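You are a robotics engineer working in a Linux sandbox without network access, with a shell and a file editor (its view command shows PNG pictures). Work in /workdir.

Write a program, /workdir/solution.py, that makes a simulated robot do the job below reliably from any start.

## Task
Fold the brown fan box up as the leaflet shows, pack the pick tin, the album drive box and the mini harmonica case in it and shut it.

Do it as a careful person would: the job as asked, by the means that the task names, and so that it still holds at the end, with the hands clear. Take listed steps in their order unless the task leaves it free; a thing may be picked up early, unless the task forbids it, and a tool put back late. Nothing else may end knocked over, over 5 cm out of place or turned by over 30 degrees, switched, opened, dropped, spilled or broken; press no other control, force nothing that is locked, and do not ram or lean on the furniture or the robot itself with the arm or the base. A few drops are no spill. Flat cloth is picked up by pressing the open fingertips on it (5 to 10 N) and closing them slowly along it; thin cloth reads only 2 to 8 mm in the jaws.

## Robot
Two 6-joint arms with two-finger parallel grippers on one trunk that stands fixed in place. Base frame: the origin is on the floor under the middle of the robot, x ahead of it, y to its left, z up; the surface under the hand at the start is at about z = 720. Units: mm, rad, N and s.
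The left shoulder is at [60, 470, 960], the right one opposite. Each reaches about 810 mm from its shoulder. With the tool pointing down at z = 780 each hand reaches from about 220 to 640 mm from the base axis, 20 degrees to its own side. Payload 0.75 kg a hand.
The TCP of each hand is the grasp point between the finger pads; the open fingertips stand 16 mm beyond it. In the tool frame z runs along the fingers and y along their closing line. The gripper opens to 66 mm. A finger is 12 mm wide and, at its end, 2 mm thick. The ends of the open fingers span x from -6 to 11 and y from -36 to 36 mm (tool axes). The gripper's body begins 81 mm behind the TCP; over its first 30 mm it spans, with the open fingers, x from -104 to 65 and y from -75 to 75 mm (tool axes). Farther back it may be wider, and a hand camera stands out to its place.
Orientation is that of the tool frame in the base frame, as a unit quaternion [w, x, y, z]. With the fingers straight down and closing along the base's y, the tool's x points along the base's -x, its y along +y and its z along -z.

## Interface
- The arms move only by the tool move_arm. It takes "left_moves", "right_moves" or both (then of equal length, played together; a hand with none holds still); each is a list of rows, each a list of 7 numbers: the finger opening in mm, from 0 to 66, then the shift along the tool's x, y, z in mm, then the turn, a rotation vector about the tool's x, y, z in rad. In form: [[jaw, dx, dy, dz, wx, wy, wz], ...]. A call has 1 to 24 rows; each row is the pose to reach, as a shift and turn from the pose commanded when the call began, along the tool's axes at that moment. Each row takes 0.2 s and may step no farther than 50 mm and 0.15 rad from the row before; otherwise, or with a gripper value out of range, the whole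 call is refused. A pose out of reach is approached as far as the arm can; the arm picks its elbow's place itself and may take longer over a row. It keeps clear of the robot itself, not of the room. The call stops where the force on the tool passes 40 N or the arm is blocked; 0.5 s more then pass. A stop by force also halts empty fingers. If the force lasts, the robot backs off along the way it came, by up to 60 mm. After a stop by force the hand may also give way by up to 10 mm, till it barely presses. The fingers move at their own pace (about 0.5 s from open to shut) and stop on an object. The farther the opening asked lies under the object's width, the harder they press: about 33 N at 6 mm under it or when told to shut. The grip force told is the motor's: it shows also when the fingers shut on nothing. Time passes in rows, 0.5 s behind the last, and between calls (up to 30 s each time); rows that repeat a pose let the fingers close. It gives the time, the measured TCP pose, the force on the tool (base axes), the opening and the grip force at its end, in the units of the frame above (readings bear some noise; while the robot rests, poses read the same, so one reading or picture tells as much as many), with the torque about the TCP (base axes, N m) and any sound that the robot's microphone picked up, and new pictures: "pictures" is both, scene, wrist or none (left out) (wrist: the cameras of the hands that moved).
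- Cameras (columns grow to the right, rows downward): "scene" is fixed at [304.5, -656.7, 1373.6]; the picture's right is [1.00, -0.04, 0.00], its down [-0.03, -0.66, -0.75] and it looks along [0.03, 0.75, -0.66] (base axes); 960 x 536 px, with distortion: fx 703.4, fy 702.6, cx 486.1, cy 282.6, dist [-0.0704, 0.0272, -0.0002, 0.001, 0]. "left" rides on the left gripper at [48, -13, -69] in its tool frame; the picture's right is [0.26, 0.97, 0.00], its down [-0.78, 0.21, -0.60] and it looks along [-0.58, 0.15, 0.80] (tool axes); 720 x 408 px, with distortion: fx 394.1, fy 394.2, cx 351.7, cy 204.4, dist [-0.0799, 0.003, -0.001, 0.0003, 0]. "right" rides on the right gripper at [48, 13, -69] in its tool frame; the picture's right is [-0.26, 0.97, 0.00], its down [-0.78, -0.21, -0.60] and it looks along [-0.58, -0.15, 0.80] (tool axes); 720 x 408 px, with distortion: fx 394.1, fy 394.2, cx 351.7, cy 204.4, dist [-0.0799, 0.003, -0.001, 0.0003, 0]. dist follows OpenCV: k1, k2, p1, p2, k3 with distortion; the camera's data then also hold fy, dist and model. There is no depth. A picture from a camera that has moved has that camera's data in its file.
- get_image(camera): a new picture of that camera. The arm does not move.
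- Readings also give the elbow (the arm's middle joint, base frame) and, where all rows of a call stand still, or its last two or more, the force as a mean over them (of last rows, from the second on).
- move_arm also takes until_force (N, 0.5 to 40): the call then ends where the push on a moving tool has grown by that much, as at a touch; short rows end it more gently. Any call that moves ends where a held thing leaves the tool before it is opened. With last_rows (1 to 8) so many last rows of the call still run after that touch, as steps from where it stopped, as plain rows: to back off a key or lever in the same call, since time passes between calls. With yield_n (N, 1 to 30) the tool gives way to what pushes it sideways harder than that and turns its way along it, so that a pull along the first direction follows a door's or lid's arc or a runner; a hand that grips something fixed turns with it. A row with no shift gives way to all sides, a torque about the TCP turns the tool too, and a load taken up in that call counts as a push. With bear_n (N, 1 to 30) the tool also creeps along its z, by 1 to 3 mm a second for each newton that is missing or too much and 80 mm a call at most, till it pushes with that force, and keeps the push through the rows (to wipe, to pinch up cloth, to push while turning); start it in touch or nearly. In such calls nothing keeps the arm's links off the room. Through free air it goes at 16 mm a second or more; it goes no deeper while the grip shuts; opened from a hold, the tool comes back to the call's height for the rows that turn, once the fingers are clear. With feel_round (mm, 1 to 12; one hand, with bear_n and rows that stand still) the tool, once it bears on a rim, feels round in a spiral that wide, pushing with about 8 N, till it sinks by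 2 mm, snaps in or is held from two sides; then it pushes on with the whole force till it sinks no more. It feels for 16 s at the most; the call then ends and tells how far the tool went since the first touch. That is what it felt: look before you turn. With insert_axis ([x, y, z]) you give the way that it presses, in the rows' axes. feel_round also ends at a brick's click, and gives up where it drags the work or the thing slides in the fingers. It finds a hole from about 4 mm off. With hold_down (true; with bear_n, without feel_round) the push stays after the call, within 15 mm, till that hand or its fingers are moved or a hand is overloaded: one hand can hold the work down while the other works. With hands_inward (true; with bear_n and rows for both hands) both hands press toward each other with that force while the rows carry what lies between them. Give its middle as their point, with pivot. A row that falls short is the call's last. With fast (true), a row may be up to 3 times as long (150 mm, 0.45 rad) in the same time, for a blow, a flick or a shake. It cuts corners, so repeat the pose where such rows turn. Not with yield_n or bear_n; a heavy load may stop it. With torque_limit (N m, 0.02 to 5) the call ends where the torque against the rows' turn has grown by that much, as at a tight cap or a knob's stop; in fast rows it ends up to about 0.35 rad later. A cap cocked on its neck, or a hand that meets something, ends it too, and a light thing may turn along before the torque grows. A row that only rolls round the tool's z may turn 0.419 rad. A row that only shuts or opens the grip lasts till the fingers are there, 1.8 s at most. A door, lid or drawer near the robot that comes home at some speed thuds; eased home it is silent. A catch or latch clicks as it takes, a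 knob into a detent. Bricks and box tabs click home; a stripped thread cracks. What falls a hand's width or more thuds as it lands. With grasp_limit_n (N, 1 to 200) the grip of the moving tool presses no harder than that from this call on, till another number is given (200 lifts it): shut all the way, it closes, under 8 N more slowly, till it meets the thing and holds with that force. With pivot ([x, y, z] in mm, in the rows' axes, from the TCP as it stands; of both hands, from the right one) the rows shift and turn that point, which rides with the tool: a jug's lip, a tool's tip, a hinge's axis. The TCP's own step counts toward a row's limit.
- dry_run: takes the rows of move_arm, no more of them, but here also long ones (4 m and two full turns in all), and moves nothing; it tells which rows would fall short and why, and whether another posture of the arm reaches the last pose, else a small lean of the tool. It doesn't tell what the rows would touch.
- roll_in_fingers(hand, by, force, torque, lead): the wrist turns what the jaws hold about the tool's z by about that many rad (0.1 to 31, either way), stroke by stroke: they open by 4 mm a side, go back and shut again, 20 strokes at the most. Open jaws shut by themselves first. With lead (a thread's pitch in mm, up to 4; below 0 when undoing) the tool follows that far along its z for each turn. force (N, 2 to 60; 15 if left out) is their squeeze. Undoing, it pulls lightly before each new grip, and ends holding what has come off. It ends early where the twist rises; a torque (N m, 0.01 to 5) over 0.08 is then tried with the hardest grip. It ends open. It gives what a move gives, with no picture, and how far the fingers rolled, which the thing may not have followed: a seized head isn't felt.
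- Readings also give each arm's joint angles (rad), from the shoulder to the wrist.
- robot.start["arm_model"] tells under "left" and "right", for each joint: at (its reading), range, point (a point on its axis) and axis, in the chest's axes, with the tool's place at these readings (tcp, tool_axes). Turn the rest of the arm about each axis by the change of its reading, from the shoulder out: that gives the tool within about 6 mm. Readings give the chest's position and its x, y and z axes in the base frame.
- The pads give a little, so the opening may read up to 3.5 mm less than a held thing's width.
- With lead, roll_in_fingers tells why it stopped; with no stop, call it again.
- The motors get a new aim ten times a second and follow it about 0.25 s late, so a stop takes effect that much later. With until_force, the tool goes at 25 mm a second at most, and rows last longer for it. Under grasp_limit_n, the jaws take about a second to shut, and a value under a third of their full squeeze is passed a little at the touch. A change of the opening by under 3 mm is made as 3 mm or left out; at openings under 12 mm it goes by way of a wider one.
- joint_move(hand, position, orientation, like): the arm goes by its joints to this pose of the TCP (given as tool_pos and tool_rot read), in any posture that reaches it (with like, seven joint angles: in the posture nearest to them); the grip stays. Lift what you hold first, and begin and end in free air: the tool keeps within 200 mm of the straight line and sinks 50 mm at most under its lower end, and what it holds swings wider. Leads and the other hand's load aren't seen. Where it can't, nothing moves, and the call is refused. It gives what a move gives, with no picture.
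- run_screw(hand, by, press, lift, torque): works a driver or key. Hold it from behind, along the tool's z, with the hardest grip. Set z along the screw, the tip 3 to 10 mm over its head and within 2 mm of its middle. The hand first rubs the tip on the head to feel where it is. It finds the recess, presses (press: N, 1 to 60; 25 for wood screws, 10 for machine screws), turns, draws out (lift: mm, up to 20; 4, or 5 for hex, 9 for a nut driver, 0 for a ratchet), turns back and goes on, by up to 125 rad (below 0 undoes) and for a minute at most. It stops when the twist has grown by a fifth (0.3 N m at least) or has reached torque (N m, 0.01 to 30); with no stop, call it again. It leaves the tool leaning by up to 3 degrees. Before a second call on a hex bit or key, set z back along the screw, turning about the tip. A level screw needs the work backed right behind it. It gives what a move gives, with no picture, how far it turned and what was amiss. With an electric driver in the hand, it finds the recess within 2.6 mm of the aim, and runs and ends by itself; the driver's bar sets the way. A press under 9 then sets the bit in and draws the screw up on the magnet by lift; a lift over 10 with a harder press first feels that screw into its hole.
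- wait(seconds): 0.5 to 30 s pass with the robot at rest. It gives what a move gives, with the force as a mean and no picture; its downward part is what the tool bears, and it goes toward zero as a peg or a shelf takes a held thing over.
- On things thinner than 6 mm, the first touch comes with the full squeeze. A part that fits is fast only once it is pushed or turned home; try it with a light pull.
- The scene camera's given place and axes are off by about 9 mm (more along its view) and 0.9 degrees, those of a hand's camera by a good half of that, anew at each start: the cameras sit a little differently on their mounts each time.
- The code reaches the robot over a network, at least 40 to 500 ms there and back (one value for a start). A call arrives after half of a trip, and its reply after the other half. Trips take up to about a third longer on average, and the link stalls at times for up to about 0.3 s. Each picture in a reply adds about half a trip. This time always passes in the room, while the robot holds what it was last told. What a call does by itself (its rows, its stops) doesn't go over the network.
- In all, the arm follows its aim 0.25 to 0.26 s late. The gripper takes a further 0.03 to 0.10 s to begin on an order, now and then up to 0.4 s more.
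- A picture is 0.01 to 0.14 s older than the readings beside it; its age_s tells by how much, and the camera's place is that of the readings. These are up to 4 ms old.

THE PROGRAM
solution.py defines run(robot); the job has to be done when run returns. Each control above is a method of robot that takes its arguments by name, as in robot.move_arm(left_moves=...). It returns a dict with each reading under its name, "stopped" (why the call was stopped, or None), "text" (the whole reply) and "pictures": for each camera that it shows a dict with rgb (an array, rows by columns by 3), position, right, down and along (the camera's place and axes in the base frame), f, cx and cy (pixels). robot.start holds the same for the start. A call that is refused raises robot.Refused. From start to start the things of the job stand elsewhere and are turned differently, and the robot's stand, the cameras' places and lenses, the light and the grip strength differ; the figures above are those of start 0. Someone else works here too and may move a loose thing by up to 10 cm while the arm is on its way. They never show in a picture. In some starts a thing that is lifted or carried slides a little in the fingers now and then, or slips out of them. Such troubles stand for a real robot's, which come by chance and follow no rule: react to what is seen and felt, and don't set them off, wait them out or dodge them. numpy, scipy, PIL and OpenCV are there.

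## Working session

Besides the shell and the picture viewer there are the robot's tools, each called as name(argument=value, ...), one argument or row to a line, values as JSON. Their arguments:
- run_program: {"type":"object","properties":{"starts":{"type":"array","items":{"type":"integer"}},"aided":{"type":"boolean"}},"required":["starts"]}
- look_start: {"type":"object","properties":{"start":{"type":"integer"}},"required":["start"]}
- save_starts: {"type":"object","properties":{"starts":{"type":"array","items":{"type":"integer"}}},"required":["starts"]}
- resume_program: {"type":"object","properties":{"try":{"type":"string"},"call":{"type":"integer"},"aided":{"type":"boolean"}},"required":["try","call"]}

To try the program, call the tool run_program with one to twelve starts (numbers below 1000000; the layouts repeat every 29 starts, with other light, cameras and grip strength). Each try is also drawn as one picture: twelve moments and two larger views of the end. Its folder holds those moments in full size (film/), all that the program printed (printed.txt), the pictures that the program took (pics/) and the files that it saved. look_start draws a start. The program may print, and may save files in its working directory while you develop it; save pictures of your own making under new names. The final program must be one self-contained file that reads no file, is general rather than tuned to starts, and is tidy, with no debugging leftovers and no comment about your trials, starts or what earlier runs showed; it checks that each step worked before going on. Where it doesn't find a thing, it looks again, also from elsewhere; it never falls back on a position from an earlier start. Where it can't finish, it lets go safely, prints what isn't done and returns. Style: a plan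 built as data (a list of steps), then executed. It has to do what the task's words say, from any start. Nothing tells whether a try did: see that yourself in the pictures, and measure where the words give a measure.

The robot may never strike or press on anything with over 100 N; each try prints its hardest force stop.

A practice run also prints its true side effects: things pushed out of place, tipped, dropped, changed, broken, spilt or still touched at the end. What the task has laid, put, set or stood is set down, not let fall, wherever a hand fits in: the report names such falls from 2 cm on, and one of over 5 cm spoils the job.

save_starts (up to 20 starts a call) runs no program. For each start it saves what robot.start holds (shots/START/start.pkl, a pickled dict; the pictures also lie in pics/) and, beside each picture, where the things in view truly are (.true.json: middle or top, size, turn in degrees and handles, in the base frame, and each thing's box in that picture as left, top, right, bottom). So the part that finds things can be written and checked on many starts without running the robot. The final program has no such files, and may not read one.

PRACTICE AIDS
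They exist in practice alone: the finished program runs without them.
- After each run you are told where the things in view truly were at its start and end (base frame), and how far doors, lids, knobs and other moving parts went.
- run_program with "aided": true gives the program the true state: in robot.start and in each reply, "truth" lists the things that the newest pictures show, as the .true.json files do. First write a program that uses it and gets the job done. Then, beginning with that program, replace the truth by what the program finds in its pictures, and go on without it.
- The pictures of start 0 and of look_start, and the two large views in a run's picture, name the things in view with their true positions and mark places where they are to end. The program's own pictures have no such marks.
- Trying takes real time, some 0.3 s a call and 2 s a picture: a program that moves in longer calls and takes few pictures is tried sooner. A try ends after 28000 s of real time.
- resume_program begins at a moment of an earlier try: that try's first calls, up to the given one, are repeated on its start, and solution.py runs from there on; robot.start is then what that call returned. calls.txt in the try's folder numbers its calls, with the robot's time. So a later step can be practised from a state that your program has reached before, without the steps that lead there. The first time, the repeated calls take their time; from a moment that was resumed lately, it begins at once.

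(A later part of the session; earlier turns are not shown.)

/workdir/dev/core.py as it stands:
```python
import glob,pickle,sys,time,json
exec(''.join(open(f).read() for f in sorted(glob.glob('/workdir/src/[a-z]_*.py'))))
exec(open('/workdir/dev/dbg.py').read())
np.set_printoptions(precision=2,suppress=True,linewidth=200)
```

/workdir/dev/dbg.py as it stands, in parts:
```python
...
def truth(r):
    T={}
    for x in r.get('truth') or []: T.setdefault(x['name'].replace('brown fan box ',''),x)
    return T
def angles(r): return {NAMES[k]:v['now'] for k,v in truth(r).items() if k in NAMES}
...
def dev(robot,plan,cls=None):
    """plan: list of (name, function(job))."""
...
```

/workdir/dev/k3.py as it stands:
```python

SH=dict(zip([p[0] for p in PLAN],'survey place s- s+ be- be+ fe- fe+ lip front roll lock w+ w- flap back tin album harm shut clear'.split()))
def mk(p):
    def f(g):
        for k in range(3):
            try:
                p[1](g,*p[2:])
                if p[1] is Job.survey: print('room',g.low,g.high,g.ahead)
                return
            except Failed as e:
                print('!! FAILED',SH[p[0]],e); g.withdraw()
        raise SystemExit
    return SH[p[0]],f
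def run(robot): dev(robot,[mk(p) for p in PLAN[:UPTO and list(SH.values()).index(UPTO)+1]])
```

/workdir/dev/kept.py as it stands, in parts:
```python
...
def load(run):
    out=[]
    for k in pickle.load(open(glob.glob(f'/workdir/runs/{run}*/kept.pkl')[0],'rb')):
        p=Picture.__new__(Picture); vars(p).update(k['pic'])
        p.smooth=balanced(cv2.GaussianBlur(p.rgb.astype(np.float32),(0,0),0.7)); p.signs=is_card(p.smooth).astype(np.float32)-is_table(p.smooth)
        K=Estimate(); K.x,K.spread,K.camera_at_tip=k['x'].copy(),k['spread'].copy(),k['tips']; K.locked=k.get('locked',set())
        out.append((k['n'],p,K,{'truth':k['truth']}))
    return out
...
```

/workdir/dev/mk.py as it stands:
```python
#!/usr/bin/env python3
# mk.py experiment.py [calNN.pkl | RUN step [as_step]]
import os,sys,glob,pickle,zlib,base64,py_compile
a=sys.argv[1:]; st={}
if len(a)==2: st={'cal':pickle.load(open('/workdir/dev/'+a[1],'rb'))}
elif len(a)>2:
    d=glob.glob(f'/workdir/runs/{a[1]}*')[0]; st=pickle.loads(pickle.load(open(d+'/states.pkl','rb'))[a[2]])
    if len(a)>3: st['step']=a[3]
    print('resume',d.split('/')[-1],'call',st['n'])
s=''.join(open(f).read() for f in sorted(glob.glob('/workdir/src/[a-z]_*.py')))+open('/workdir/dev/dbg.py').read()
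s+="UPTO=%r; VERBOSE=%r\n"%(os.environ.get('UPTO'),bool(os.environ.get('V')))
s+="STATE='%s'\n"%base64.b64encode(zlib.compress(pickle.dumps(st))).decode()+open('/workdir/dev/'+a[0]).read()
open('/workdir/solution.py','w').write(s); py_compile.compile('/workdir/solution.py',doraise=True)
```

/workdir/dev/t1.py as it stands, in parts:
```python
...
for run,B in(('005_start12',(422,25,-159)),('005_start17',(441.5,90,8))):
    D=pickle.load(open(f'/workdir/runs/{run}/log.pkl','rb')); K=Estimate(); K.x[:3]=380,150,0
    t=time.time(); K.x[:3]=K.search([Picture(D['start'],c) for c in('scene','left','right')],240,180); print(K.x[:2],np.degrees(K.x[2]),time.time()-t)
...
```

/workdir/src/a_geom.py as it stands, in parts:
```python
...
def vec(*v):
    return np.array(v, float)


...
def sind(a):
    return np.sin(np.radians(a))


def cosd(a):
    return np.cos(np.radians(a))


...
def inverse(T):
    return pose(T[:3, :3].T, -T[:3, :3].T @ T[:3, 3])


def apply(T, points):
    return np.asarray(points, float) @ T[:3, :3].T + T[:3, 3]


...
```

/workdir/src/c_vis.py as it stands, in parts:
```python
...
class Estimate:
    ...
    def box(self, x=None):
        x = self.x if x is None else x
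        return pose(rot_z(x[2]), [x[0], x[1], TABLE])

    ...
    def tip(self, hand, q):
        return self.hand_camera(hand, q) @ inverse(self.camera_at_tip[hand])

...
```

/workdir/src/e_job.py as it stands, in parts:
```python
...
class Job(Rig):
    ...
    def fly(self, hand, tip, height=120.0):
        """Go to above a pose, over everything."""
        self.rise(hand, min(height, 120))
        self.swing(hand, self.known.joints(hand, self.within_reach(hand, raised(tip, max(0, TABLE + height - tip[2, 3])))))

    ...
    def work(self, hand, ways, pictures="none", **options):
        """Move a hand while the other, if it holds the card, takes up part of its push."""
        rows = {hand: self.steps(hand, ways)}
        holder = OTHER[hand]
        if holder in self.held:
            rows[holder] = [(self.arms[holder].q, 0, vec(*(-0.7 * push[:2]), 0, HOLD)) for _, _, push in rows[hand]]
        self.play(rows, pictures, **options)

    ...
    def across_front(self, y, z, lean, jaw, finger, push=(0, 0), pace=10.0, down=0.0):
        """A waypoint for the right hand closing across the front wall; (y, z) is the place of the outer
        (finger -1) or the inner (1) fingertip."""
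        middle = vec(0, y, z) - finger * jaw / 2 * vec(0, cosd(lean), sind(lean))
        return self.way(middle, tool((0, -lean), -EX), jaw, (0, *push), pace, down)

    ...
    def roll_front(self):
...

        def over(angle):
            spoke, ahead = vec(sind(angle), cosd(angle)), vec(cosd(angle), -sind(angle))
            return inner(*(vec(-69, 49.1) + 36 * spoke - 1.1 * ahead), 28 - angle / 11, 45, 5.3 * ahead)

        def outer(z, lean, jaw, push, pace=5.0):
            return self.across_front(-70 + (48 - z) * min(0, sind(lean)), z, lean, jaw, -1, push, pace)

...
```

```bash
cd /workdir && head -40 runs/062_start1/full.txt | cut -c1-200; grep -A22 "== roll" runs/058_start0/full.txt | cut -c1-170;  grep -A22 "== roll" runs/057_start0/full.txt | cut -c1-170; ls runs | tail -30
```

```text
== lip @ 186
190 r [  -2 -113   47] e[-2 10  5] F[ -2 -11   6] w66 | inner=43 top=18 
191 r [   1 -148   75] e[1 0 0] F[-1 -1 -5] w66 | inner=17 top=4 
   see r88/0/2   off[-3.  -1.1] -0.2 s+=95±1(92) inner=26±6(17)
== front @ 194
196 r [   2 -112   46] e[ 2 -1  0] F[ 0 -1 -6] w66 | inner=29 top=12 front=9 
197 r [-11 -66  56] e[-11  10  -1] F[ 2 -2 -8] w66 | inner=19 top=7 front=56 fe-=89 fe+=88 s+=90 
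198 r [ -1 -42  57] e[-1  2  0] F[-5 -7  3] w66 | front=87 fe+=89 
199 r [   3 -121  116] e[3 0 0] F[ 6  4 -3] w66 | fe+=86 front=43 
   see r80/0/1   off[-2.3 -1.8] -0.8 s+=94±2(90) top=2±3(6)
== roll @ 201
203 r [ -5 -90  74] e[-5  5 -1] F[-5 -4  2] w45 | inner=22 top=9 front=78 fe+=89 
204 r [ -7 -52  39] e[-7  2 -4] F[-6 -2  7] w45 | top=29 inner=76 front=90 fe-=90 
205 r [ -5 -52  16] e[-5  0 -6] F[-5 -6  4] w37 | inner=114 front=85 top=23 
206 r [ -2 -58   2] e[-2 -3 -1] F[2 2 2] w34 | front=88 inner=127 top=19 stopped in row 3 (right hand): the held thing left the tool; the commanded pose is now the measured one
208 r [ -2 -57   4] e[-2 -2 -4] F[ -3  -6 -11] w35 | inner=124 
209 r [ -5 -59   3] e[-5  3 -5] F[ 7  7 -7] w28 | inner=132 top=12 
210 r [ -7 -62   2] e[-7  3 -5] F[ 6 10 -8] w27 | inner=134 top=10 
213 r [ -1 -67  62] e[-1 -2 -4] F[ 8  9 -9] w36 | front=49 inner=119 top=2 back=24 fe-=88 fe+=87 box[  5 -16] 2 tilt 24 
214 r [ -6 -60 118] e[-6  5 -2] F[  2   7 -16] w35 | front=12 back=50 inner=121 top=8 lid=3 s+=89 box[  0 -26] 1 tilt 53 
215 r [  0 -31 154] e[ -9 -22 -15] F[-5 -7 -1] w27 | front=5 inner=149 top=16 be-=85 back=59 lid=20 be+=87 s-=79 box[  9 -30] -32 tilt 80 stopped (right hand): the held thing left the tool; the comman
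!! FAILED roll the right arm was stopped: stopped (right hand): the held thing left the tool; the commanded pose is now the measured one
216 r [ -20 -322  319] e[0 0 2] F[6 3 2] w30 | back=14 be-=76 lid=6 be+=84 w+=1 fe-=87 fe+=86 box[-12 -85] -28 tilt 13 
217 l [ 18  94 131] e[ 2 -5 11] F[ 7 -8 -2] w0 | back=17 box[-12 -87] -28 tilt 3 
218 l [-34 500 325] e[1 0 3] F[ 5 -2  2] w0 | inner=82 top=11 front=19 box[-12 -86] -29 tilt 3 
   see r- NO 
   see r30/64/1 NO 
   see r- NO 
   see r52/130/7 NO 
   see s134/26/5   off[ 8.  -9.8] 0.5 be-=93±3(76) back=-0±0(17) lid=-0±0(6) s-=90±2(79) s+=92±1(88)
!! FAILED roll the left hand cannot reach the box where it lies
226 l [-75 165 121] e[ 2 -1  1] F[ 9 -2 -2] w0 | back=18 box[-9  9] -1 tilt 2 
229 r [-1 12  2] e[-1 -3 -2] F[ 0 -2 11] w0 | front=28 box[-9  9] -1 
230 r [-40 101   4] e[2 1 1] F[-1  0 -5] w0 | front=18 box[-50  95] -2 
   see r73/55/13 NO 
   see r24/118/4 NO 
   see r105/75/16 NO 
   see r93/83/15 NO 
   see s169/83/2 NO 
   see l98/110/15 NO 
036_start17
037_start17
038_start17
039_start17
040_start17
041_start17
042_start17
043_start17
044_start17
045_start17
046_start17
047_start17
048_start17
049_start17
050_start17
051_start17
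052_start17
053_start17
054_start17
055_start0
056_start0
057_start0
058_start0
059_start0
060_start0
061_start1
061_start13
061_start2
061_start7
062_start1grep: runs/058_start0/full.txt: No such file or directory
grep: runs/057_start0/full.txt: No such file or directory
```

```bash
cd /workdir && grep -l "== roll" runs/*/printed.txt | tail -20; for f in $(grep -l "== roll" runs/*/printed.txt | tail -9); do echo $f; grep -B9 -A12 "== roll" $f | cut -c1-150 | grep -v "see "; done | tail -120
```

```text
runs/030_start17/printed.txt
runs/033_start17/printed.txt
runs/034_start17/printed.txt
runs/040_start17/printed.txt
runs/041_start17/printed.txt
runs/042_start17/printed.txt
runs/043_start17/printed.txt
runs/044_start17/printed.txt
runs/045_start17/printed.txt
runs/048_start17/printed.txt
runs/050_start17/printed.txt
runs/051_start17/printed.txt
runs/058_start0/printed.txt
runs/062_start1/printed.txt
87 r [ -3 -55  19] e[-3 -3 -2] F[1 2 2] w36 | inner=39 top=97 stopped in row 3 (right hand): the held thing left the tool; the commanded pose is now t
88 r [ -2 -51  21] e[-2  1  0] F[ -8 -12   0] w37 | inner=35 box[1 2] 1 
89 r [ -1 -54  19] e[-1  1  3] F[2 2 3] w30 | inner=43 top=98 box[3 3] 1 stopped in row 3 (right hand): the held thing left the tool; the commanded po
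90 r [  0 -52  19] e[0 2 4] F[-3 -7  9] w31 |  box[3 3] 1 
91 r [  2 -55  17] e[2 2 5] F[ 9 10  2] w27 | inner=51 box[4 4] 2 stopped in row 2 (right hand): the held thing left the tool; the commanded pose is n
92 r [  3 -55  17] e[3 2 5] F[3 2 1] w26 | inner=54 box[5 3] 2 stopped in row 1 (right hand): the held thing left the tool; the commanded pose is now 
93 r [  2 -55  17] e[2 2 5] F[ -9 -12   4] w25 |  box[4 4] 2 
94 r [  2 -56  16] e[2 3 6] F[ 0 -3 12] w22 | inner=59 box[4 4] 2 
95 r [  3 -58  17] e[3 4 7] F[ 8 11 -7] w20 | inner=63 front=89 top=96 box[4 4] 2 
runs/045_start17/printed.txt
== roll @ 83
84 r [ -6 -90  74] e[-6  5  0] F[-6 -7  2] w45 | inner=18 top=3 front=84 
85 r [-11 -53  37] e[-11   1  -5] F[-7 -4  5] w45 | top=65 inner=38 front=88 
86 r [ -4 -53  15] e[-4 -1 -7] F[-8 -9  5] w37 | inner=41 front=90 top=97 
87 r [ -1 -58   1] e[-1 -3 -2] F[-10 -18  26] w35 | inner=56 
88 r [  0 -58   2] e[ 0 -3 -1] F[-3 -8  0] w35 |  
89 r [  0 -60   2] e[ 0  2 -2] F[12 12 -7] w22 | inner=78 front=89 top=86 
90 r [  0 -67   2] e[ 0 -2 -2] F[ 6  7 -2] w8 | front=90 inner=109 top=71 
91 r [  1 -66   3] e[ 1 -1 -1] F[11 12 -3] w9 | top=70 
92 r [  0 -67   4] e[ 0 -2  0] F[ -8 -10   2] w31 |  
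93 r [  1 -64 116] e[ 1  1 -4] F[ 1  1 -4] w31 |  
   box [394.9  43.8] 3.5
== end @ 94
runs/048_start17/printed.txt
== roll @ 83
84 r [ -6 -90  74] e[-6  5  0] F[-6 -7  2] w45 | inner=18 top=3 front=84 
85 r [-11 -53  37] e[-11   1  -5] F[-7 -4  5] w45 | top=65 inner=38 front=88 
86 r [ -4 -53  16] e[-4 -1 -6] F[ -9 -11   7] w36 | inner=41 front=91 top=98 
87 r [  0 -60   2] e[ 0 -5 -1] F[4 5 3] w35 | inner=56 stopped in row 3 (right hand): the held thing left the tool; the commanded pose is now the meas
88 r [ -1 -59   1] e[-1 -4 -2] F[ -6 -10  21] w34 |  
89 r [  3 -58   5] e[ 3 -3 -2] F[ -4 -10  -9] w35 | inner=55 front=88 top=92 box[ 2 -3] 1 
90 r [  3 -62   6] e[ 3  0 -1] F[ 6  3 -2] w21 | inner=81 top=84 box[ 3 -1] 1 
91 r [  5 -68   7] e[ 5 -3  0] F[11 12 -3] w8 | front=90 inner=110 top=70 box[ 3 -1] 1 
92 r [  2 -77   6] e[  2 -12   0] F[-3  9  0] w8 |  box[ 1 -8] 0 
93 r [  5 -87   2] e[  5 -16  -3] F[10 22 -5] w22 | inner=100 top=81 box[  2 -12] 1 heard: click, click 
94 r [  7 -68   9] e[ 7 -3  5] F[10  8 -4] w31 | inner=98 box[  2 -12] 1 
95 r [  4 -63 125] e[4 2 5] F[ 1  1 -4] w30 |  box[  2 -12] 1 
runs/050_start17/printed.txt
== front @ 75
77 r [  -1 -145    4] e[-1 -3 -1] F[-5 -6 12] w66 |  
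78 r [  -1 -143    4] e[-1 -6 -1] F[ -8 -15  18] w66 |  
79 r [  -1 -124   40] e[-1 -1 -4] F[ -7 -20   9] w66 | inner=29 top=16 
80 r [   0 -147   18] e[0 0 1] F[-4 -3  4] w66 | inner=10 top=3 
81 r [   1 -113   46] e[ 1 -5 -2] F[ 1 -2 -4] w66 | inner=24 top=14 front=11 
82 r [ -1 -42  59] e[-1  2  2] F[ -6 -10   5] w66 | inner=11 top=4 front=90 fe+=91 
83 r [   2 -121  116] e[2 0 0] F[ 7  5 -3] w66 | fe+=89 front=46 
== roll @ 83
84 r [ -6 -88  74] e[-6  7  0] F[-6 -6  1] w45 | inner=13 top=6 front=86 
85 r [-10 -52  38] e[-10   2  -5] F[-9 -6  6] w46 | top=74 inner=28 front=88 
86 r [ -4 -53  16] e[-4 -1 -6] F[3 3 1] w36 | inner=40 front=91 top=99 fe+=91 stopped in row 5 (right hand): the held thing left the tool; the command
87 r [ -4 -53  16] e[-4 -1 -6] F[-6 -9  4] w36 |  
88 r [  1 -54  10] e[1 1 7] F[11 13 -1] w35 | inner=48 box[2 0] 0 stopped in row 3 (right hand): the held thing left the tool; the commanded pose is n
89 r [ -3 -57   2] e[-3 -2 -1] F[-4 -9 15] w35 | inner=51 fe-=91 fe+=90 
90 r [ -1 -56   7] e[-1 -2  0] F[ -3  -7 -12] w36 | inner=49 front=88 top=97 box[ 2 -1] 1 
91 r [ -1 -61   8] e[-1  1  1] F[ 12  13 -10] w22 | inner=78 top=86 back=1 box[3 0] 1 tilt 1 
92 r [  0 -67  11] e[ 0 -2  4] F[ 9 11 -9] w8 | front=90 inner=110 top=70 box[3 0] 1 tilt 1 
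93 r [ -4 -69  10] e[-4 -4  4] F[-8  1 -2] w8 |  box[ 0 -2] 0 tilt 1 
94 r [ -3 -76   7] e[-3 -5  3] F[ 9 21 -6] w21 | inner=100 top=80 back=0 box[ 0 -2] 1 heard: click, click 
95 r [  2 -62  73] e[ 2  3 11] F[10 11 -2] w28 | inner=98 box[ 0 -2] 0 
runs/051_start17/printed.txt
== front @ 75
77 r [  -1 -144    4] e[-1 -2  0] F[-5 -6 10] w66 |  
78 r [   0 -140    5] e[ 0 -3  0] F[ -8 -15  15] w66 |  
79 r [   0 -124   40] e[ 0 -4 -4] F[ -8 -20  11] w66 | inner=34 top=13 
80 r [   0 -147   18] e[ 0 -1  1] F[-4 -3  3] w66 | inner=13 top=1 
81 r [  -1 -111   44] e[-1 -3 -3] F[ 1 -3 -6] w66 | inner=28 top=11 front=12 
82 r [ -2 -41  59] e[-2  3  2] F[ -8 -13   6] w66 | inner=14 top=2 front=90 fe+=91 
83 r [   1 -120  116] e[1 0 1] F[ 7  5 -3] w66 | fe+=89 front=46 
== roll @ 83
84 r [ -7 -88  74] e[-7  6  0] F[-7 -6  2] w45 | inner=16 top=4 front=85 
85 r [-10 -53  36] e[-10   2  -6] F[-9 -5  6] w46 | top=68 inner=34 front=90 
86 r [ -4 -54  16] e[-4 -2 -6] F[2 2 1] w36 | inner=40 top=98 fe+=91 stopped in row 5 (right hand): the held thing left the tool; the commanded pose i
87 r [ -5 -53  16] e[-5 -1 -6] F[ -8 -12   6] w36 |  
88 r [ -1 -58   2] e[-1 -4 -1] F[6 8 2] w35 | inner=55 stopped in row 3 (right hand): the held thing left the tool; the commanded pose is now the meas
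89 r [  1 -57   2] e[ 1 -3 -1] F[ 1 -2 24] w34 | fe+=90 fe-=90 
90 r [  1 -58   5] e[ 1 -3 -2] F[ -9 -13  -8] w36 | inner=54 front=88 top=96 
91 r [  1 -60   6] e[ 1  2 -1] F[ 5  5 -2] w21 | inner=78 top=86 
92 r [  2 -66   8] e[ 2 -1  1] F[ 9  9 -6] w8 | front=90 inner=110 top=70 
93 r [ -2 -68   7] e[-2 -3  1] F[-5  3  2] w8 |  
94 r [ -1 -76   4] e[-1 -5 -1] F[ 9 21 -5] w22 | inner=99 top=81 heard: click, click 
95 r [  1 -63  69] e[1 2 3] F[10 10 -4] w31 | inner=98 
runs/058_start0/printed.txt
== front @ 195
199 r [   0 -122   38] e[ 0 -7 -6] F[ -9 -23  12] w66 | inner=33 top=11 
200 r [   1 -147   17] e[ 1 -1  0] F[-3 -3  4] w66 | inner=12 top=0 
201 r [   0 -111   46] e[ 0 -2 -2] F[-1 -4 -5] w66 | inner=28 top=11 front=10 
202 r [ -3 -39  60] e[-3  6  2] F[-4 -9  2] w66 | inner=13 top=1 front=89 fe+=90 fe-=90 s+=91 s-=90 
203 r [  -2 -120  116] e[-2  1  0] F[ 7  4 -4] w66 | fe+=88 fe-=87 front=44 
== roll @ 205
210 l [-11 -17   4] e[-1 -1  1] F[ 2 -2 -5] w0 | front=41 box[ -6 -27] -1 
220 r [ -5 -91  76] e[-5  4  2] F[-4 -5  1] w45 | inner=15 top=3 front=82 fe-=89 fe+=89 
221 r [-11 -52  38] e[-11   2  -5] F[-6 -3  6] w45 | top=74 inner=32 front=87 
222 r [ -6 -50  16] e[-6  2 -6] F[-5 -8  8] w35 | inner=43 front=90 top=98 
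223 r [ -7 -51   3] e[-7  3  0] F[-1 -3 27] w33 | inner=51 
224 r [ -7 -53   5] e[-7  2 -2] F[-6 -9 -9] w35 | front=88 top=97 
225 r [ -6 -58   6] e[-6  5 -2] F[ 7 11 -1] w21 | inner=80 top=85 
226 r [ -6 -64   5] e[-6  1 -2] F[ 7 10  0] w8 | front=90 inner=109 top=71 
228 r [ -7 -74   4] e[-7 -3 -1] F[ 6 19 -3] w22 | inner=101 top=80 
229 r [  1 -67  66] e[ 1 -2  0] F[ 7  8 -3] w28 | inner=100 
runs/062_start1/printed.txt
190 r [  -2 -113   47] e[-2 10  5] F[ -2 -11   6] w66 | inner=43 top=18 
191 r [   1 -148   75] e[1 0 0] F[-1 -1 -5] w66 | inner=17 top=4 
== front @ 194
196 r [   2 -112   46] e[ 2 -1  0] F[ 0 -1 -6] w66 | inner=29 top=12 front=9 
197 r [-11 -66  56] e[-11  10  -1] F[ 2 -2 -8] w66 | inner=19 top=7 front=56 fe-=89 fe+=88 s+=90 
198 r [ -1 -42  57] e[-1  2  0] F[-5 -7  3] w66 | front=87 fe+=89 
199 r [   3 -121  116] e[3 0 0] F[ 6  4 -3] w66 | fe+=86 front=43 
== roll @ 201
203 r [ -5 -90  74] e[-5  5 -1] F[-5 -4  2] w45 | inner=22 top=9 front=78 fe+=89 
204 r [ -7 -52  39] e[-7  2 -4] F[-6 -2  7] w45 | top=29 inner=76 front=90 fe-=90 
205 r [ -5 -52  16] e[-5  0 -6] F[-5 -6  4] w37 | inner=114 front=85 top=23 
206 r [ -2 -58   2] e[-2 -3 -1] F[2 2 2] w34 | front=88 inner=127 top=19 stopped in row 3 (right hand): the held thing left the tool; the commanded po
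208 r [ -2 -57   4] e[-2 -2 -4] F[ -3  -6 -11] w35 | inner=124 
209 r [ -5 -59   3] e[-5  3 -5] F[ 7  7 -7] w28 | inner=132 top=12 
210 r [ -7 -62   2] e[-7  3 -5] F[ 6 10 -8] w27 | inner=134 top=10 
213 r [ -1 -67  62] e[-1 -2 -4] F[ 8  9 -9] w36 | front=49 inner=119 top=2 back=24 fe-=88 fe+=87 box[  5 -16] 2 tilt 24 
214 r [ -6 -60 118] e[-6  5 -2] F[  2   7 -16] w35 | front=12 back=50 inner=121 top=8 lid=3 s+=89 box[  0 -26] 1 tilt 53 
215 r [  0 -31 154] e[ -9 -22 -15] F[-5 -7 -1] w27 | front=5 inner=149 top=16 be-=85 back=59 lid=20 be+=87 s-=79 box[  9 -30] -32 tilt 80 stopped (rig
!! FAILED roll the right arm was stopped: stopped (right hand): the held thing left the tool; the commanded pose is now the measured one
216 r [ -20 -322  319] e[0 0 2] F[6 3 2] w30 | back=14 be-=76 lid=6 be+=84 w+=1 fe-=87 fe+=86 box[-12 -85] -28 tilt 13 
```

```bash
cd /workdir && cat dev/lg.py dev/tab.py; python - <<'E'
import pickle,sys
sys.path.insert(0,'dev')
from core import *
for run,a,b in (('062_start1',187,212),):
    L=pickle.load(open(f'runs/{run}/log.pkl','rb'))
    for e in L:
        if a<=e['n']<=b:
            T={x['name'].replace('brown fan box ',''):x for x in e['r'].get('truth') or []}
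            print(e['n'],e['name'],{k:v['now'] for k,v in T.items() if 'now' in v and ('side' in k or 'front' in k or 'top' in k or 'inner' in k)})
E
grep -v "^ *see\|^[0-9]* l" runs/061_start1/full.txt | sed -n '/== s-/,/== front/p' | cut -c1-150
```

```text
from core import *
import pickle
run=sys.argv[1]; a=int(sys.argv[2]); b=int(sys.argv[3]) if len(sys.argv)>3 else 9999
for l in pickle.load(open(glob.glob(f'/workdir/runs/{run}*/log.pkl')[0],'rb')):
    if not a<=l['n']<=b: continue
    K=Estimate(); K.x,K.camera_at_tip=l['known']; r=l['r']; s=f"{l['n']} {l['name'][:5]} t{r['time']:.0f}"
    for h in l['hs']:
        p=K.tip(h,read_joints(r,h))[:3,3]; g=K.tip(h,l['arms'][h]['q'])[:3,3]
        s+=f" | {h[0]} {(p-EZ*720).round().astype(int)} e{(p-g).round().astype(int)} F{np.round(r[h+'_ft_force']).astype(int)} w{r[h+'_width']:.0f}"
    B=true_box(r)
    if B is not None: s+=f" box {B[:2,3].round()} {np.degrees(yaw_of(B)):.0f}"
    print(s,(r.get('stopped') or '')[:60])
from core import *
run=sys.argv[1]; a=int(sys.argv[2]); b=int(sys.argv[3]); seen={}
for l in pickle.load(open(glob.glob(f'/workdir/runs/{run}*/log.pkl')[0],'rb')):
    r=l['r']; seen.update(angles(r))
    if not a<=l['n']<=b: continue
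    f=[seen.get(c,0) for c in CREASES]; P=panel_poses(f)[list(PANELS).index('inner')]
    print(l['n'],[seen.get(c) for c in('front','top','inner')],'tab',apply(P,(0,-171.3,1.1))[1:],'w',r['right_width'],[x for x in r['text'].split('\n') if 'click' in x])
187 joint_move {'left side': 91.9, 'right side': 91.9, 'left front ear': 87.1, 'right front ear': 85.9, 'front wall': 0.1, 'inner wall': 0.1, 'wall top': -0.1}
188 move_arm {'inner wall': 0.1, 'wall top': -0.1, 'front wall': 0.1, 'left side': 91.9, 'right side': 91.9, 'right front ear': 85.8, 'left front ear': 87.1}
189 move_arm {'inner wall': 0.1, 'wall top': -0.1, 'front wall': 0.1, 'left side': 91.9, 'right front ear': 85.8, 'right side': 91.9, 'left front ear': 87.1}
190 move_arm {'inner wall': 43.3, 'wall top': 18.2, 'front wall': -0.1, 'right front ear': 85.8, 'left front ear': 87.1, 'left side': 91.9, 'right side': 91.8}
191 move_arm {'inner wall': 17.3, 'left side': 91.9, 'right side': 91.8, 'wall top': 4.4, 'front wall': 0.8, 'left front ear': 87.1, 'right front ear': 85.8}
192 move_arm {'left side': 91.9, 'right side': 91.8, 'left front ear': 87.1, 'right front ear': 85.8, 'front wall': 0.8, 'inner wall': 17.3, 'wall top': 4.4}
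193 joint_move {'left side': 91.9, 'right side': 91.8, 'left front ear': 87.1, 'right front ear': 85.8, 'front wall': 0.8, 'wall top': 4.4, 'inner wall': 17.3}
194 move_arm {'left side': 91.9, 'right side': 91.8, 'left front ear': 87.1, 'right front ear': 85.8, 'front wall': 0.8, 'wall top': 4.4, 'inner wall': 17.3}
195 joint_move {'left side': 91.9, 'right side': 91.8, 'left front ear': 87.1, 'right front ear': 85.8, 'inner wall': 17.3, 'front wall': 0.8, 'wall top': 4.4}
196 move_arm {'inner wall': 29.2, 'wall top': 12.1, 'front wall': 9.0, 'right front ear': 85.8, 'left side': 91.9, 'left front ear': 87.2, 'right side': 91.6}
197 move_arm {'inner wall': 18.9, 'wall top': 7.1, 'front wall': 56.1, 'left front ear': 88.6, 'right front ear': 87.8, 'left side': 91.5, 'right side': 90.2}
198 move_arm {'inner wall': 18.6, 'wall top': 6.4, 'front wall': 86.7, 'right front ear': 89.4, 'left front ear': 89.5, 'left side': 91.5, 'right side': 89.5}
199 move_arm {'inner wall': 18.5, 'left side': 91.5, 'right side': 89.5, 'wall top': 6.3, 'left front ear': 88.2, 'right front ear': 86.2, 'front wall': 43.4}
200 joint_move {'left side': 91.4, 'right side': 89.5, 'left front ear': 88.2, 'right front ear': 86.2, 'front wall': 43.4, 'wall top': 6.3, 'inner wall': 18.5}
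201 move_arm {'left side': 91.4, 'right side': 89.5, 'left front ear': 88.2, 'right front ear': 86.2, 'front wall': 43.4, 'wall top': 6.3, 'inner wall': 18.5}
202 joint_move {'left side': 91.4, 'right side': 89.5, 'inner wall': 18.5, 'left front ear': 88.2, 'right front ear': 86.2, 'front wall': 43.4, 'wall top': 6.3}
203 move_arm {'inner wall': 22.4, 'wall top': 8.7, 'front wall': 77.7, 'left side': 91.4, 'left front ear': 89.2, 'right front ear': 88.7, 'right side': 89.2}
204 move_arm {'wall top': 28.6, 'inner wall': 76.4, 'front wall': 90.2, 'left front ear': 89.8, 'right front ear': 89.8, 'left side': 91.4, 'right side': 89.2}
205 move_arm {'inner wall': 113.8, 'front wall': 85.0, 'wall top': 22.8, 'left front ear': 89.5, 'right front ear': 89.3, 'left side': 91.4, 'right side': 89.2}
206 move_arm {'front wall': 88.4, 'inner wall': 127.2, 'wall top': 19.0, 'left front ear': 89.6, 'right front ear': 89.5, 'left side': 91.5, 'right side': 89.6}
207 move_arm {'front wall': 88.1, 'inner wall': 126.3, 'wall top': 19.0, 'left front ear': 89.6, 'right front ear': 89.5, 'left side': 91.5, 'right side': 89.6}
208 move_arm {'front wall': 87.4, 'inner wall': 124.0, 'wall top': 19.0, 'left front ear': 89.5, 'right front ear': 89.4, 'left side': 91.5, 'right side': 89.6}
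209 move_arm {'front wall': 88.4, 'inner wall': 131.7, 'wall top': 11.8, 'left front ear': 89.6, 'right front ear': 89.5, 'left side': 91.5, 'right side': 89.6}
210 move_arm {'front wall': 88.9, 'inner wall': 134.3, 'wall top': 10.3, 'left front ear': 89.6, 'right front ear': 89.5, 'left side': 91.5, 'right side': 89.6}
211 move_arm {'front wall': 89.1, 'inner wall': 134.7, 'wall top': 10.4, 'left front ear': 89.6, 'right front ear': 89.6, 'left side': 91.5, 'right side': 89.7}
212 move_arm {'front wall': 89.2, 'inner wall': 134.9, 'wall top': 10.8, 'left front ear': 89.6, 'right front ear': 89.6, 'left side': 91.5, 'right side': 89.7}
== s- @ 84
92 r [-89 -17  36] e[ 2 -5 -4] F[-16  -6   1] w66 | s-=40 box[1 3] 3 
93 r [-113  -13   16] e[ 0 -1 -1] F[2 1 2] w66 | s-=16 box[1 3] 3 
95 r [-52 -14  41] e[ 6 -2  0] F[-7 -4  4] w66 | s-=93 box[1 3] 3 
96 r [-27 -13  31] e[ 4 -1  2] F[-7 -5  9] w66 | s-=136 be-=-3 fe-=-3 box[1 3] 3 
97 r [-24 -14  26] e[ 5 -2  1] F[-12  -2  16] w66 | s-=145 be-=-23 fe-=-23 box[1 3] 3 
98 r [-22 -13  22] e[ 5 -1  2] F[-6 -1 18] w66 | s-=153 fe-=-49 be-=-49 box[1 3] 3 
99 r [-19 -13  18] e[ 6 -1  1] F[-4  0 16] w66 | s-=160 fe-=-74 be-=-74 box[1 3] 3 
101 r [-19 -13  18] e[ 8 -1  2] F[ 1  4 16] w66 | fe-=-76 be-=-76 box[1 3] 3 
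105 r [-85 -12  62] e[0 0 0] F[ 5  6 -4] w66 | s-=95 fe-=-43 be-=-43 box[1 3] 3 
== s+ @ 108
126 r [ 84 -18  43] e[-3 -6  2] F[16  0  1] w66 | s+=50 
127 r [110 -11  20] e[0 1 1] F[-8 -4  3] w66 | s+=21 
129 r [ 47 -10  41] e[-7  2 -2] F[13  7 -6] w66 | s+=101 
130 r [ 27 -11  34] e[-1  1  3] F[10  5  3] w66 | s+=136 be+=-2 fe+=-2 
131 r [ 22 -12  29] e[-4  0 -2] F[17  4 10] w66 | s+=144 be+=-20 fe+=-20 
132 r [ 20 -12  25] e[-1  0  1] F[10  1 16] w66 | s+=152 fe+=-45 be+=-45 
133 r [ 17 -12  20] e[-3  0 -1] F[ 7  1 17] w66 | s+=160 fe+=-76 be+=-76 
134 r [ 18 -11  20] e[-2  1  0] F[ 5  0 21] w66 | fe+=-78 be+=-78 
139 r [ 81 -13  64] e[ 0 -1  0] F[-8 -5  2] w66 | s+=95 fe+=-44 be+=-44 
== be- @ 142
== be+ @ 155
== fe- @ 162
170 r [-35 -89  11] e[-2  0 -2] F[-5 -4  3] w44 | fe-=62 s-=87 
171 r [-59 -35   7] e[-1  0 -1] F[-3 -5  3] w24 | fe-=156 s-=86 
172 r [-33 -84  11] e[0 0 0] F[ 5  4 -4] w40 | fe-=87 
173 r [-59 -44  35] e[-1  0 -2] F[-8 -6  5] w57 | s-=92 
== fe+ @ 177
179 r [ 31 -88  12] e[-2  2  0] F[ 8  4 -5] w44 | fe+=64 s+=90 
180 r [ 59 -37   8] e[ 2 -1  1] F[-7 -6  5] w24 | fe+=154 s+=84 
181 r [ 33 -85  10] e[ 1 -1 -1] F[-5 -3  4] w39 | fe+=86 
182 r [ 59 -44  36] e[0 0 0] F[11  5 -6] w57 | s+=92 
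== front @ 186
```

```bash
cd /workdir && cat > dev/r1.py <<'E'
import os
def roll(g):
    self=g
    def inner(y, z, lean, jaw, push=(0, 0), pace=8.0):
        return self.across_front(y, z, lean, jaw, 1, push, pace)
    def over(angle,r,f):
        spoke, ahead = vec(sind(angle), cosd(angle)), vec(cosd(angle), -sind(angle))
        return inner(*(vec(-69, 49.1) + r * spoke - 1.1 * ahead), 28 - angle / 11, 45, f * ahead)
    self.fly("right", inner(-150, 110, 28, 45).tip)
    self.work("right", [inner(-150, 110, 28, 45, pace=25), inner(-150, 62, 28, 45, pace=20), inner(-125, 66, 28, 45, (1, 0), 12),
                        inner(-98, 80, 28, 45, (2, 0)), inner(-75, 85, 28, 45, (3, 0))])
    for a in range(0,91,15):
        self.work("right", [over(a,36,5.3)], kneading=True)
        T=inverse(g.known.box())@g.tip('right'); print('   inner tip',apply(T,(0,22.5,0)),apply(T,(0,-22.5,0)),{k:v for k,v in angles(g.reply).items() if k in('top','inner','front')})
def run(robot): dev(robot,[('roll',roll)])
E
V=1 python dev/mk.py r1.py 062_start1 roll
```

```text
resume 062_start1 call 201
```

resume_program(
  try="062_start1",
  call=201,
  aided=true,
)

```text
start 1: the program ran to its end; ended at 431 s after 9 calls; force stops 0; side effects: fan box is still touched; fan box inner is still touched; picture: runs/063_start1/film.png
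truly, at the start (base frame, mm): brown fan box middle [326.0, 45.0, 721.0], turned -152.0 degrees; pick tin middle [307.0, -354.0, 732.0], turned -93.0 degrees; brown fan box inside top [327.0, 44.0, 723.0], turned -152.0 degrees; album drive box middle [381.0, -351.0, 733.0], turned -88.0 degrees; mini harmonica case middle [451.0, -349.0, 734.0], turned -84.0 degrees; brown fan box right side middle [228.0, -7.0, 721.0], turned to 0.0 degrees (shut 90.0, open 0.0); brown fan box back wall middle [370.0, -37.0, 721.0], turned to -0.0 degrees (shut 90.0, open 0.0); brown fan box right back ear middle [272.0, -89.0, 721.0], turned to 0.0 degrees (shut 90.0, open 0.0); brown fan box front wall middle [282.0, 127.0, 721.0], turned to -0.0 degrees (shut 90.0, open 0.0); brown fan box right front ear middle [183.0, 76.0, 721.0], turned to -0.0 degrees (shut 90.0, open 0.0); merchandise tray middle [379.0, -352.0, 725.0], turned -88.0 degrees; brown fan box wall top middle [269.0, 151.0, 721.0], turned to -0.0 degrees (shut 90.0, open 0.0); brown fan box left side middle [423.0, 97.0, 721.0], turned to 0.0 degrees (shut 90.0, open 0.0); brown fan box inner wall middle [256.0, 175.0, 721.0], turned to 0.0 degrees (shut 90.0, open 0.0); brown fan box lid middle [412.0, -115.0, 721.0], turned to -0.0 degrees (shut 90.0, open 0.0); brown fan box right lid wing middle [325.0, -165.0, 721.0], turned to 0.0 degrees (shut 90.0, open 0.0)
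truly, at the end (base frame, mm): brown fan box middle [377.0, -88.0, 721.0], turned -1.0 degrees; pick tin middle [307.0, -354.0, 732.0], turned -93.0 degrees; brown fan box inside top [377.0, -86.0, 723.0], turned -1.0 degrees; mini harmonica case middle [451.0, -349.0, 734.0], turned -84.0 degrees; brown fan box wall top middle [376.0, -154.0, 772.0], turned to 47.9 degrees (shut 90.0, open 0.0); brown fan box inner wall middle [376.0, -129.0, 769.0], turned to 54.1 degrees (shut 90.0, open 0.0); brown fan box front wall middle [376.0, -157.0, 746.0], turned to 89.9 degrees (shut 90.0, open 0.0); brown fan box back wall middle [378.0, 5.0, 722.0], turned to 0.2 degrees (shut 90.0, open 0.0); brown fan box left back ear middle [319.0, -23.0, 745.0], turned to 94.2 degrees (shut 90.0, open 0.0); brown fan box right back ear middle [438.0, -21.0, 746.0], turned to 85.1 degrees (shut 90.0, open 0.0); brown fan box left side middle [291.0, -87.0, 746.0], turned to 91.4 degrees (shut 90.0, open 0.0); brown fan box right side middle [464.0, -89.0, 746.0], turned to 89.2 degrees (shut 90.0, open 0.0); brown fan box lid middle [380.0, 93.0, 722.0], turned to -0.2 degrees (shut 90.0, open 0.0); brown fan box left lid wing middle [280.0, 98.0, 722.0], turned to 0.0 degrees (shut 90.0, open 0.0); brown fan box right lid wing middle [480.0, 95.0, 722.0], turned to 0.3 degrees (shut 90.0, open 0.0); merchandise tray middle [379.0, -352.0, 725.0], turned -88.0 degrees
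truly, parts that move: brown fan box right side turns from 90 (shut) to 0 (open) degrees: 0 at the start, 0 to 91.9 on the way, 89.2 at the end; brown fan box back wall turns from 90 (shut) to 0 (open) degrees: -0 at the start, -0 to 0.2 on the way, 0.2 at the end; brown fan box right back ear turns from 90 (shut) to 0 (open) degrees: 0 at the start, 0 to 85.2 on the way, 85.1 at the end; brown fan box front wall turns from 90 (shut) to 0 (open) degrees: -0 at the start, -0.1 to 90.5 on the way, 89.9 at the end; brown fan box right front ear turns from 90 (shut) to 0 (open) degrees: -0 at the start, -0 to 90.1 on the way, 89.6 at the end; brown fan box wall top turns from 90 (shut) to 0 (open) degrees: -0 at the start, -0.1 to 47.9 on the way, 47.9 at the end; brown fan box left side turns from 90 (shut) to 0 (open) degrees: 0 at the start, 0 to 91.9 on the way, 91.4 at the end; brown fan box inner wall turns from 90 (shut) to 0 (open) degrees: 0 at the start, 0 to 54.1 on the way, 54.1 at the end
== roll @ 201
203 r [ -5 -89  74] e[-5  6  0] F[-6 -3  2] w45 | inner=22 top=8 front=78 fe+=89 
204 r [-10 -80  75] e[-10  10   0] F[-5 -6  3] w45 | front=84 
   inner tip [-10.2 -59.7  85.5] [ -9.2 -99.4  64.3] {'inner': 22.5, 'top': 8.9, 'front': 83.7}
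205 r [-10 -72  73] e[-10   9  -1] F[-5 -5  3] w45 | inner=24 front=89 
   inner tip [-10.3 -51.7  83.3] [ -9.2 -91.8  63. ] {'inner': 23.7, 'top': 9.5, 'front': 88.6}
206 r [-10 -64  70] e[-10   8  -1] F[-6 -6  4] w45 | inner=29 top=13 front=90 fe-=90 fe+=90 
   inner tip [-10.  -43.7  79.8] [ -9.  -84.3  60.5] {'inner': 29.4, 'top': 12.8, 'front': 90.5}
207 r [-10 -58  64] e[-10   7  -2] F[-4 -5  5] w45 | inner=38 top=18 
   inner tip [-10.  -37.5  73.4] [ -9.1 -78.6  55.2] {'inner': 38.5, 'top': 17.7, 'front': 90.5}
208 r [ -9 -53  57] e[-9  6 -2] F[-5 -5  6] w45 | top=26 inner=46 
   inner tip [ -9.4 -32.1  65.9] [ -8.5 -73.7  48.6] {'top': 25.5, 'inner': 45.6, 'front': 90.5}
209 r [ -9 -50  48] e[-9  5 -4] F[-7 -4  6] w45 | top=36 inner=50 
   inner tip [ -9.6 -29.3  55.8] [ -8.7 -71.2  39.6] {'top': 36.4, 'inner': 50.4, 'front': 90.5}
210 r [ -8 -51  40] e[-8  4 -3] F[-5 -2  6] w45 | top=47 inner=54 
   inner tip [ -8.9 -29.4  47.4] [ -8.1 -71.7  32.1] {'top': 47.3, 'inner': 54.1, 'front': 90.0}
== end @ 210
s-=92 be-=94 fe-=90 s+=90 be+=85 fe+=90 inner=54 top=47 front=90
```

```bash
cd /workdir && cat > dev/r1.py <<'E'
def roll(g):
    self=g
    def inner(y, z, lean, jaw, push=(0, 0), pace=8.0):
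        return self.across_front(y, z, lean, jaw, 1, push, pace)
    def over(angle,r,f):
        spoke, ahead = vec(sind(angle), cosd(angle)), vec(cosd(angle), -sind(angle))
        return inner(*(vec(-69, 49.1) + r * spoke - 1.1 * ahead), 28 - angle / 11, 45, f * ahead)
    def say():
        T=inverse(g.known.box())@g.tip('right'); print('   inner tip',apply(T,(0,22.5,0)),apply(T,(0,-22.5,0)),{k:v for k,v in angles(g.reply).items() if k in('top','inner','front')})
    self.fly("right", inner(-150, 110, 28, 45).tip)
    self.work("right", [inner(-150, 110, 28, 45, pace=25), inner(-150, 55, 28, 45, pace=20), inner(-125, 56, 28, 45, (1, 0), 12),
                        inner(-98, 64, 28, 45, (2, 0)), inner(-75, 67, 28, 45, (3, 0))]); say()
    self.work("right", [over(a,18,f) for a,f in ((0,3),(15,4),(30,5),(45,6))], kneading=True); say()
    self.work("right", [over(a,18,f) for a,f in ((60,7),(75,8),(90,8))], kneading=True); say()
def run(robot): dev(robot,[('roll',roll)])
E
V=1 python dev/mk.py r1.py 062_start1 roll
```

```text
resume 062_start1 call 201
```

resume_program(
  try="062_start1",
  call=201,
  aided=true,
)

```text
start 1: the program ran to its end; ended at 426 s after 4 calls; force stops 0; side effects: fan box is still touched; fan box inner is still touched; picture: runs/064_start1/film.png
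truly, at the start (base frame, mm): brown fan box middle [326.0, 45.0, 721.0], turned -152.0 degrees; pick tin middle [307.0, -354.0, 732.0], turned -93.0 degrees; brown fan box inside top [327.0, 44.0, 723.0], turned -152.0 degrees; album drive box middle [381.0, -351.0, 733.0], turned -88.0 degrees; mini harmonica case middle [451.0, -349.0, 734.0], turned -84.0 degrees; brown fan box right side middle [228.0, -7.0, 721.0], turned to 0.0 degrees (shut 90.0, open 0.0); brown fan box back wall middle [370.0, -37.0, 721.0], turned to -0.0 degrees (shut 90.0, open 0.0); brown fan box right back ear middle [272.0, -89.0, 721.0], turned to 0.0 degrees (shut 90.0, open 0.0); brown fan box front wall middle [282.0, 127.0, 721.0], turned to -0.0 degrees (shut 90.0, open 0.0); brown fan box right front ear middle [183.0, 76.0, 721.0], turned to -0.0 degrees (shut 90.0, open 0.0); merchandise tray middle [379.0, -352.0, 725.0], turned -88.0 degrees; brown fan box wall top middle [269.0, 151.0, 721.0], turned to -0.0 degrees (shut 90.0, open 0.0); brown fan box left side middle [423.0, 97.0, 721.0], turned to 0.0 degrees (shut 90.0, open 0.0); brown fan box inner wall middle [256.0, 175.0, 721.0], turned to 0.0 degrees (shut 90.0, open 0.0); brown fan box lid middle [412.0, -115.0, 721.0], turned to -0.0 degrees (shut 90.0, open 0.0); brown fan box right lid wing middle [325.0, -165.0, 721.0], turned to 0.0 degrees (shut 90.0, open 0.0)
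truly, at the end (base frame, mm): brown fan box middle [377.0, -88.0, 721.0], turned -1.0 degrees; pick tin middle [307.0, -354.0, 732.0], turned -93.0 degrees; brown fan box inside top [377.0, -86.0, 723.0], turned -1.0 degrees; mini harmonica case middle [451.0, -349.0, 734.0], turned -84.0 degrees; brown fan box wall top middle [376.0, -155.0, 771.0], turned to 70.6 degrees (shut 90.0, open 0.0); brown fan box front wall middle [376.0, -157.0, 746.0], turned to 88.7 degrees (shut 90.0, open 0.0); brown fan box inner wall middle [376.0, -129.0, 765.0], turned to 37.6 degrees (shut 90.0, open 0.0); brown fan box back wall middle [378.0, 5.0, 722.0], turned to 0.2 degrees (shut 90.0, open 0.0); brown fan box left back ear middle [319.0, -23.0, 745.0], turned to 94.3 degrees (shut 90.0, open 0.0); brown fan box right back ear middle [438.0, -21.0, 746.0], turned to 85.1 degrees (shut 90.0, open 0.0); brown fan box left side middle [291.0, -87.0, 746.0], turned to 91.4 degrees (shut 90.0, open 0.0); brown fan box right side middle [464.0, -89.0, 746.0], turned to 89.2 degrees (shut 90.0, open 0.0); brown fan box lid middle [380.0, 93.0, 722.0], turned to -0.2 degrees (shut 90.0, open 0.0); brown fan box left lid wing middle [280.0, 98.0, 722.0], turned to 0.0 degrees (shut 90.0, open 0.0); brown fan box right lid wing middle [480.0, 95.0, 722.0], turned to 0.3 degrees (shut 90.0, open 0.0); merchandise tray middle [379.0, -352.0, 725.0], turned -88.0 degrees
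truly, parts that move: brown fan box right side turns from 90 (shut) to 0 (open) degrees: 0 at the start, 0 to 89.5 on the way, 89.2 at the end; brown fan box back wall turns from 90 (shut) to 0 (open) degrees: -0 at the start, -0 to 0.2 on the way, 0.2 at the end; brown fan box right back ear turns from 90 (shut) to 0 (open) degrees: 0 at the start, 0 to 85.1 on the way, 85.1 at the end; brown fan box front wall turns from 90 (shut) to 0 (open) degrees: -0 at the start, -0 to 90.6 on the way, 88.7 at the end; brown fan box right front ear turns from 90 (shut) to 0 (open) degrees: -0 at the start, -0 to 90.1 on the way, 89.6 at the end; brown fan box wall top turns from 90 (shut) to 0 (open) degrees: -0 at the start, -0 to 70.6 on the way, 70.6 at the end; brown fan box left side turns from 90 (shut) to 0 (open) degrees: 0 at the start, 0 to 91.4 on the way, 91.4 at the end; brown fan box inner wall turns from 90 (shut) to 0 (open) degrees: 0 at the start, 0 to 38.8 on the way, 37.6 at the end
== roll @ 201
203 r [ -4 -91  56] e[-4  4  0] F[-5 -5  2] w45 | inner=20 front=83 fe+=89 
   inner tip [ -3.6 -71.1  66.5] [  -3.4 -110.9   45.5] {'top': 7.7, 'inner': 20.2, 'front': 82.6}
204 r [ -3 -75  52] e[-3  3 -1] F[-7 -9  8] w45 | top=22 inner=37 front=91 fe-=90 
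   inner tip [ -3.7 -54.1  61.6] [ -3.2 -95.2  43.4] {'top': 21.7, 'inner': 37.3, 'front': 90.6}
205 r [ -3 -71  40] e[-3  1 -2] F[-4 -3  9] w46 | top=68 front=89 inner=39 
   inner tip [ -3.2 -49.8  48. ] [ -3.1 -92.1  32.6] {'top': 68.0, 'front': 89.1, 'inner': 38.8}
== end @ 205
s-=92 be-=94 fe-=90 s+=90 be+=85 fe+=89 inner=39 top=68 front=89
```

```bash
cd /workdir && python - <<'E'
import re
s=open('src/e_job.py').read()
old=s[s.index('        def over(angle):\n            spoke, ahead = vec(sind(angle), cosd(angle))'):s.index('        def outer(z, lean, jaw, push, pace=5.0):')]
new='''        def over(angle):
            spoke, ahead = vec(sind(angle), cosd(angle)), vec(cosd(angle), -sind(angle))
            return inner(*(vec(-69, 49.1) + 17 * spoke - 1.1 * ahead), 28 - angle / 11, 45, min(3 + angle / 15, 8) * ahead)

'''
s=s.replace(old,new)
s=s.replace('''inner(-150, 62, 28, 45, pace=20), inner(-125, 66, 28, 45, (1, 0), 12),
                            inner(-98, 80, 28, 45, (2, 0)), inner(-75, 85, 28, 45, (3, 0))])
        self.work("right", [over(a) for a in range(0, 91, 15)], kneading=True)
        self.work("right", [outer(27, 10, 41, (2, -7)), outer(21, 3, 36, (2, -9))], kneading=True)''','''inner(-150, 55, 28, 45, pace=20), inner(-125, 56, 28, 45, (1, 0), 12),
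                            inner(-98, 64, 28, 45, (2, 0)), inner(-75, 66, 28, 45, (3, 0))])
        self.work("right", [over(a) for a in range(0, 106, 15)] + [over(105)], kneading=True)
        self.work("right", [outer(27, 10, 41, (3, -6)), outer(21, 3, 36, (2, -9))], kneading=True)''')
open('src/e_job.py','w').write(s)
E
V=1 UPTO=lock python dev/mk.py k3.py 062_start1 roll
```

```text
resume 062_start1 call 201
```

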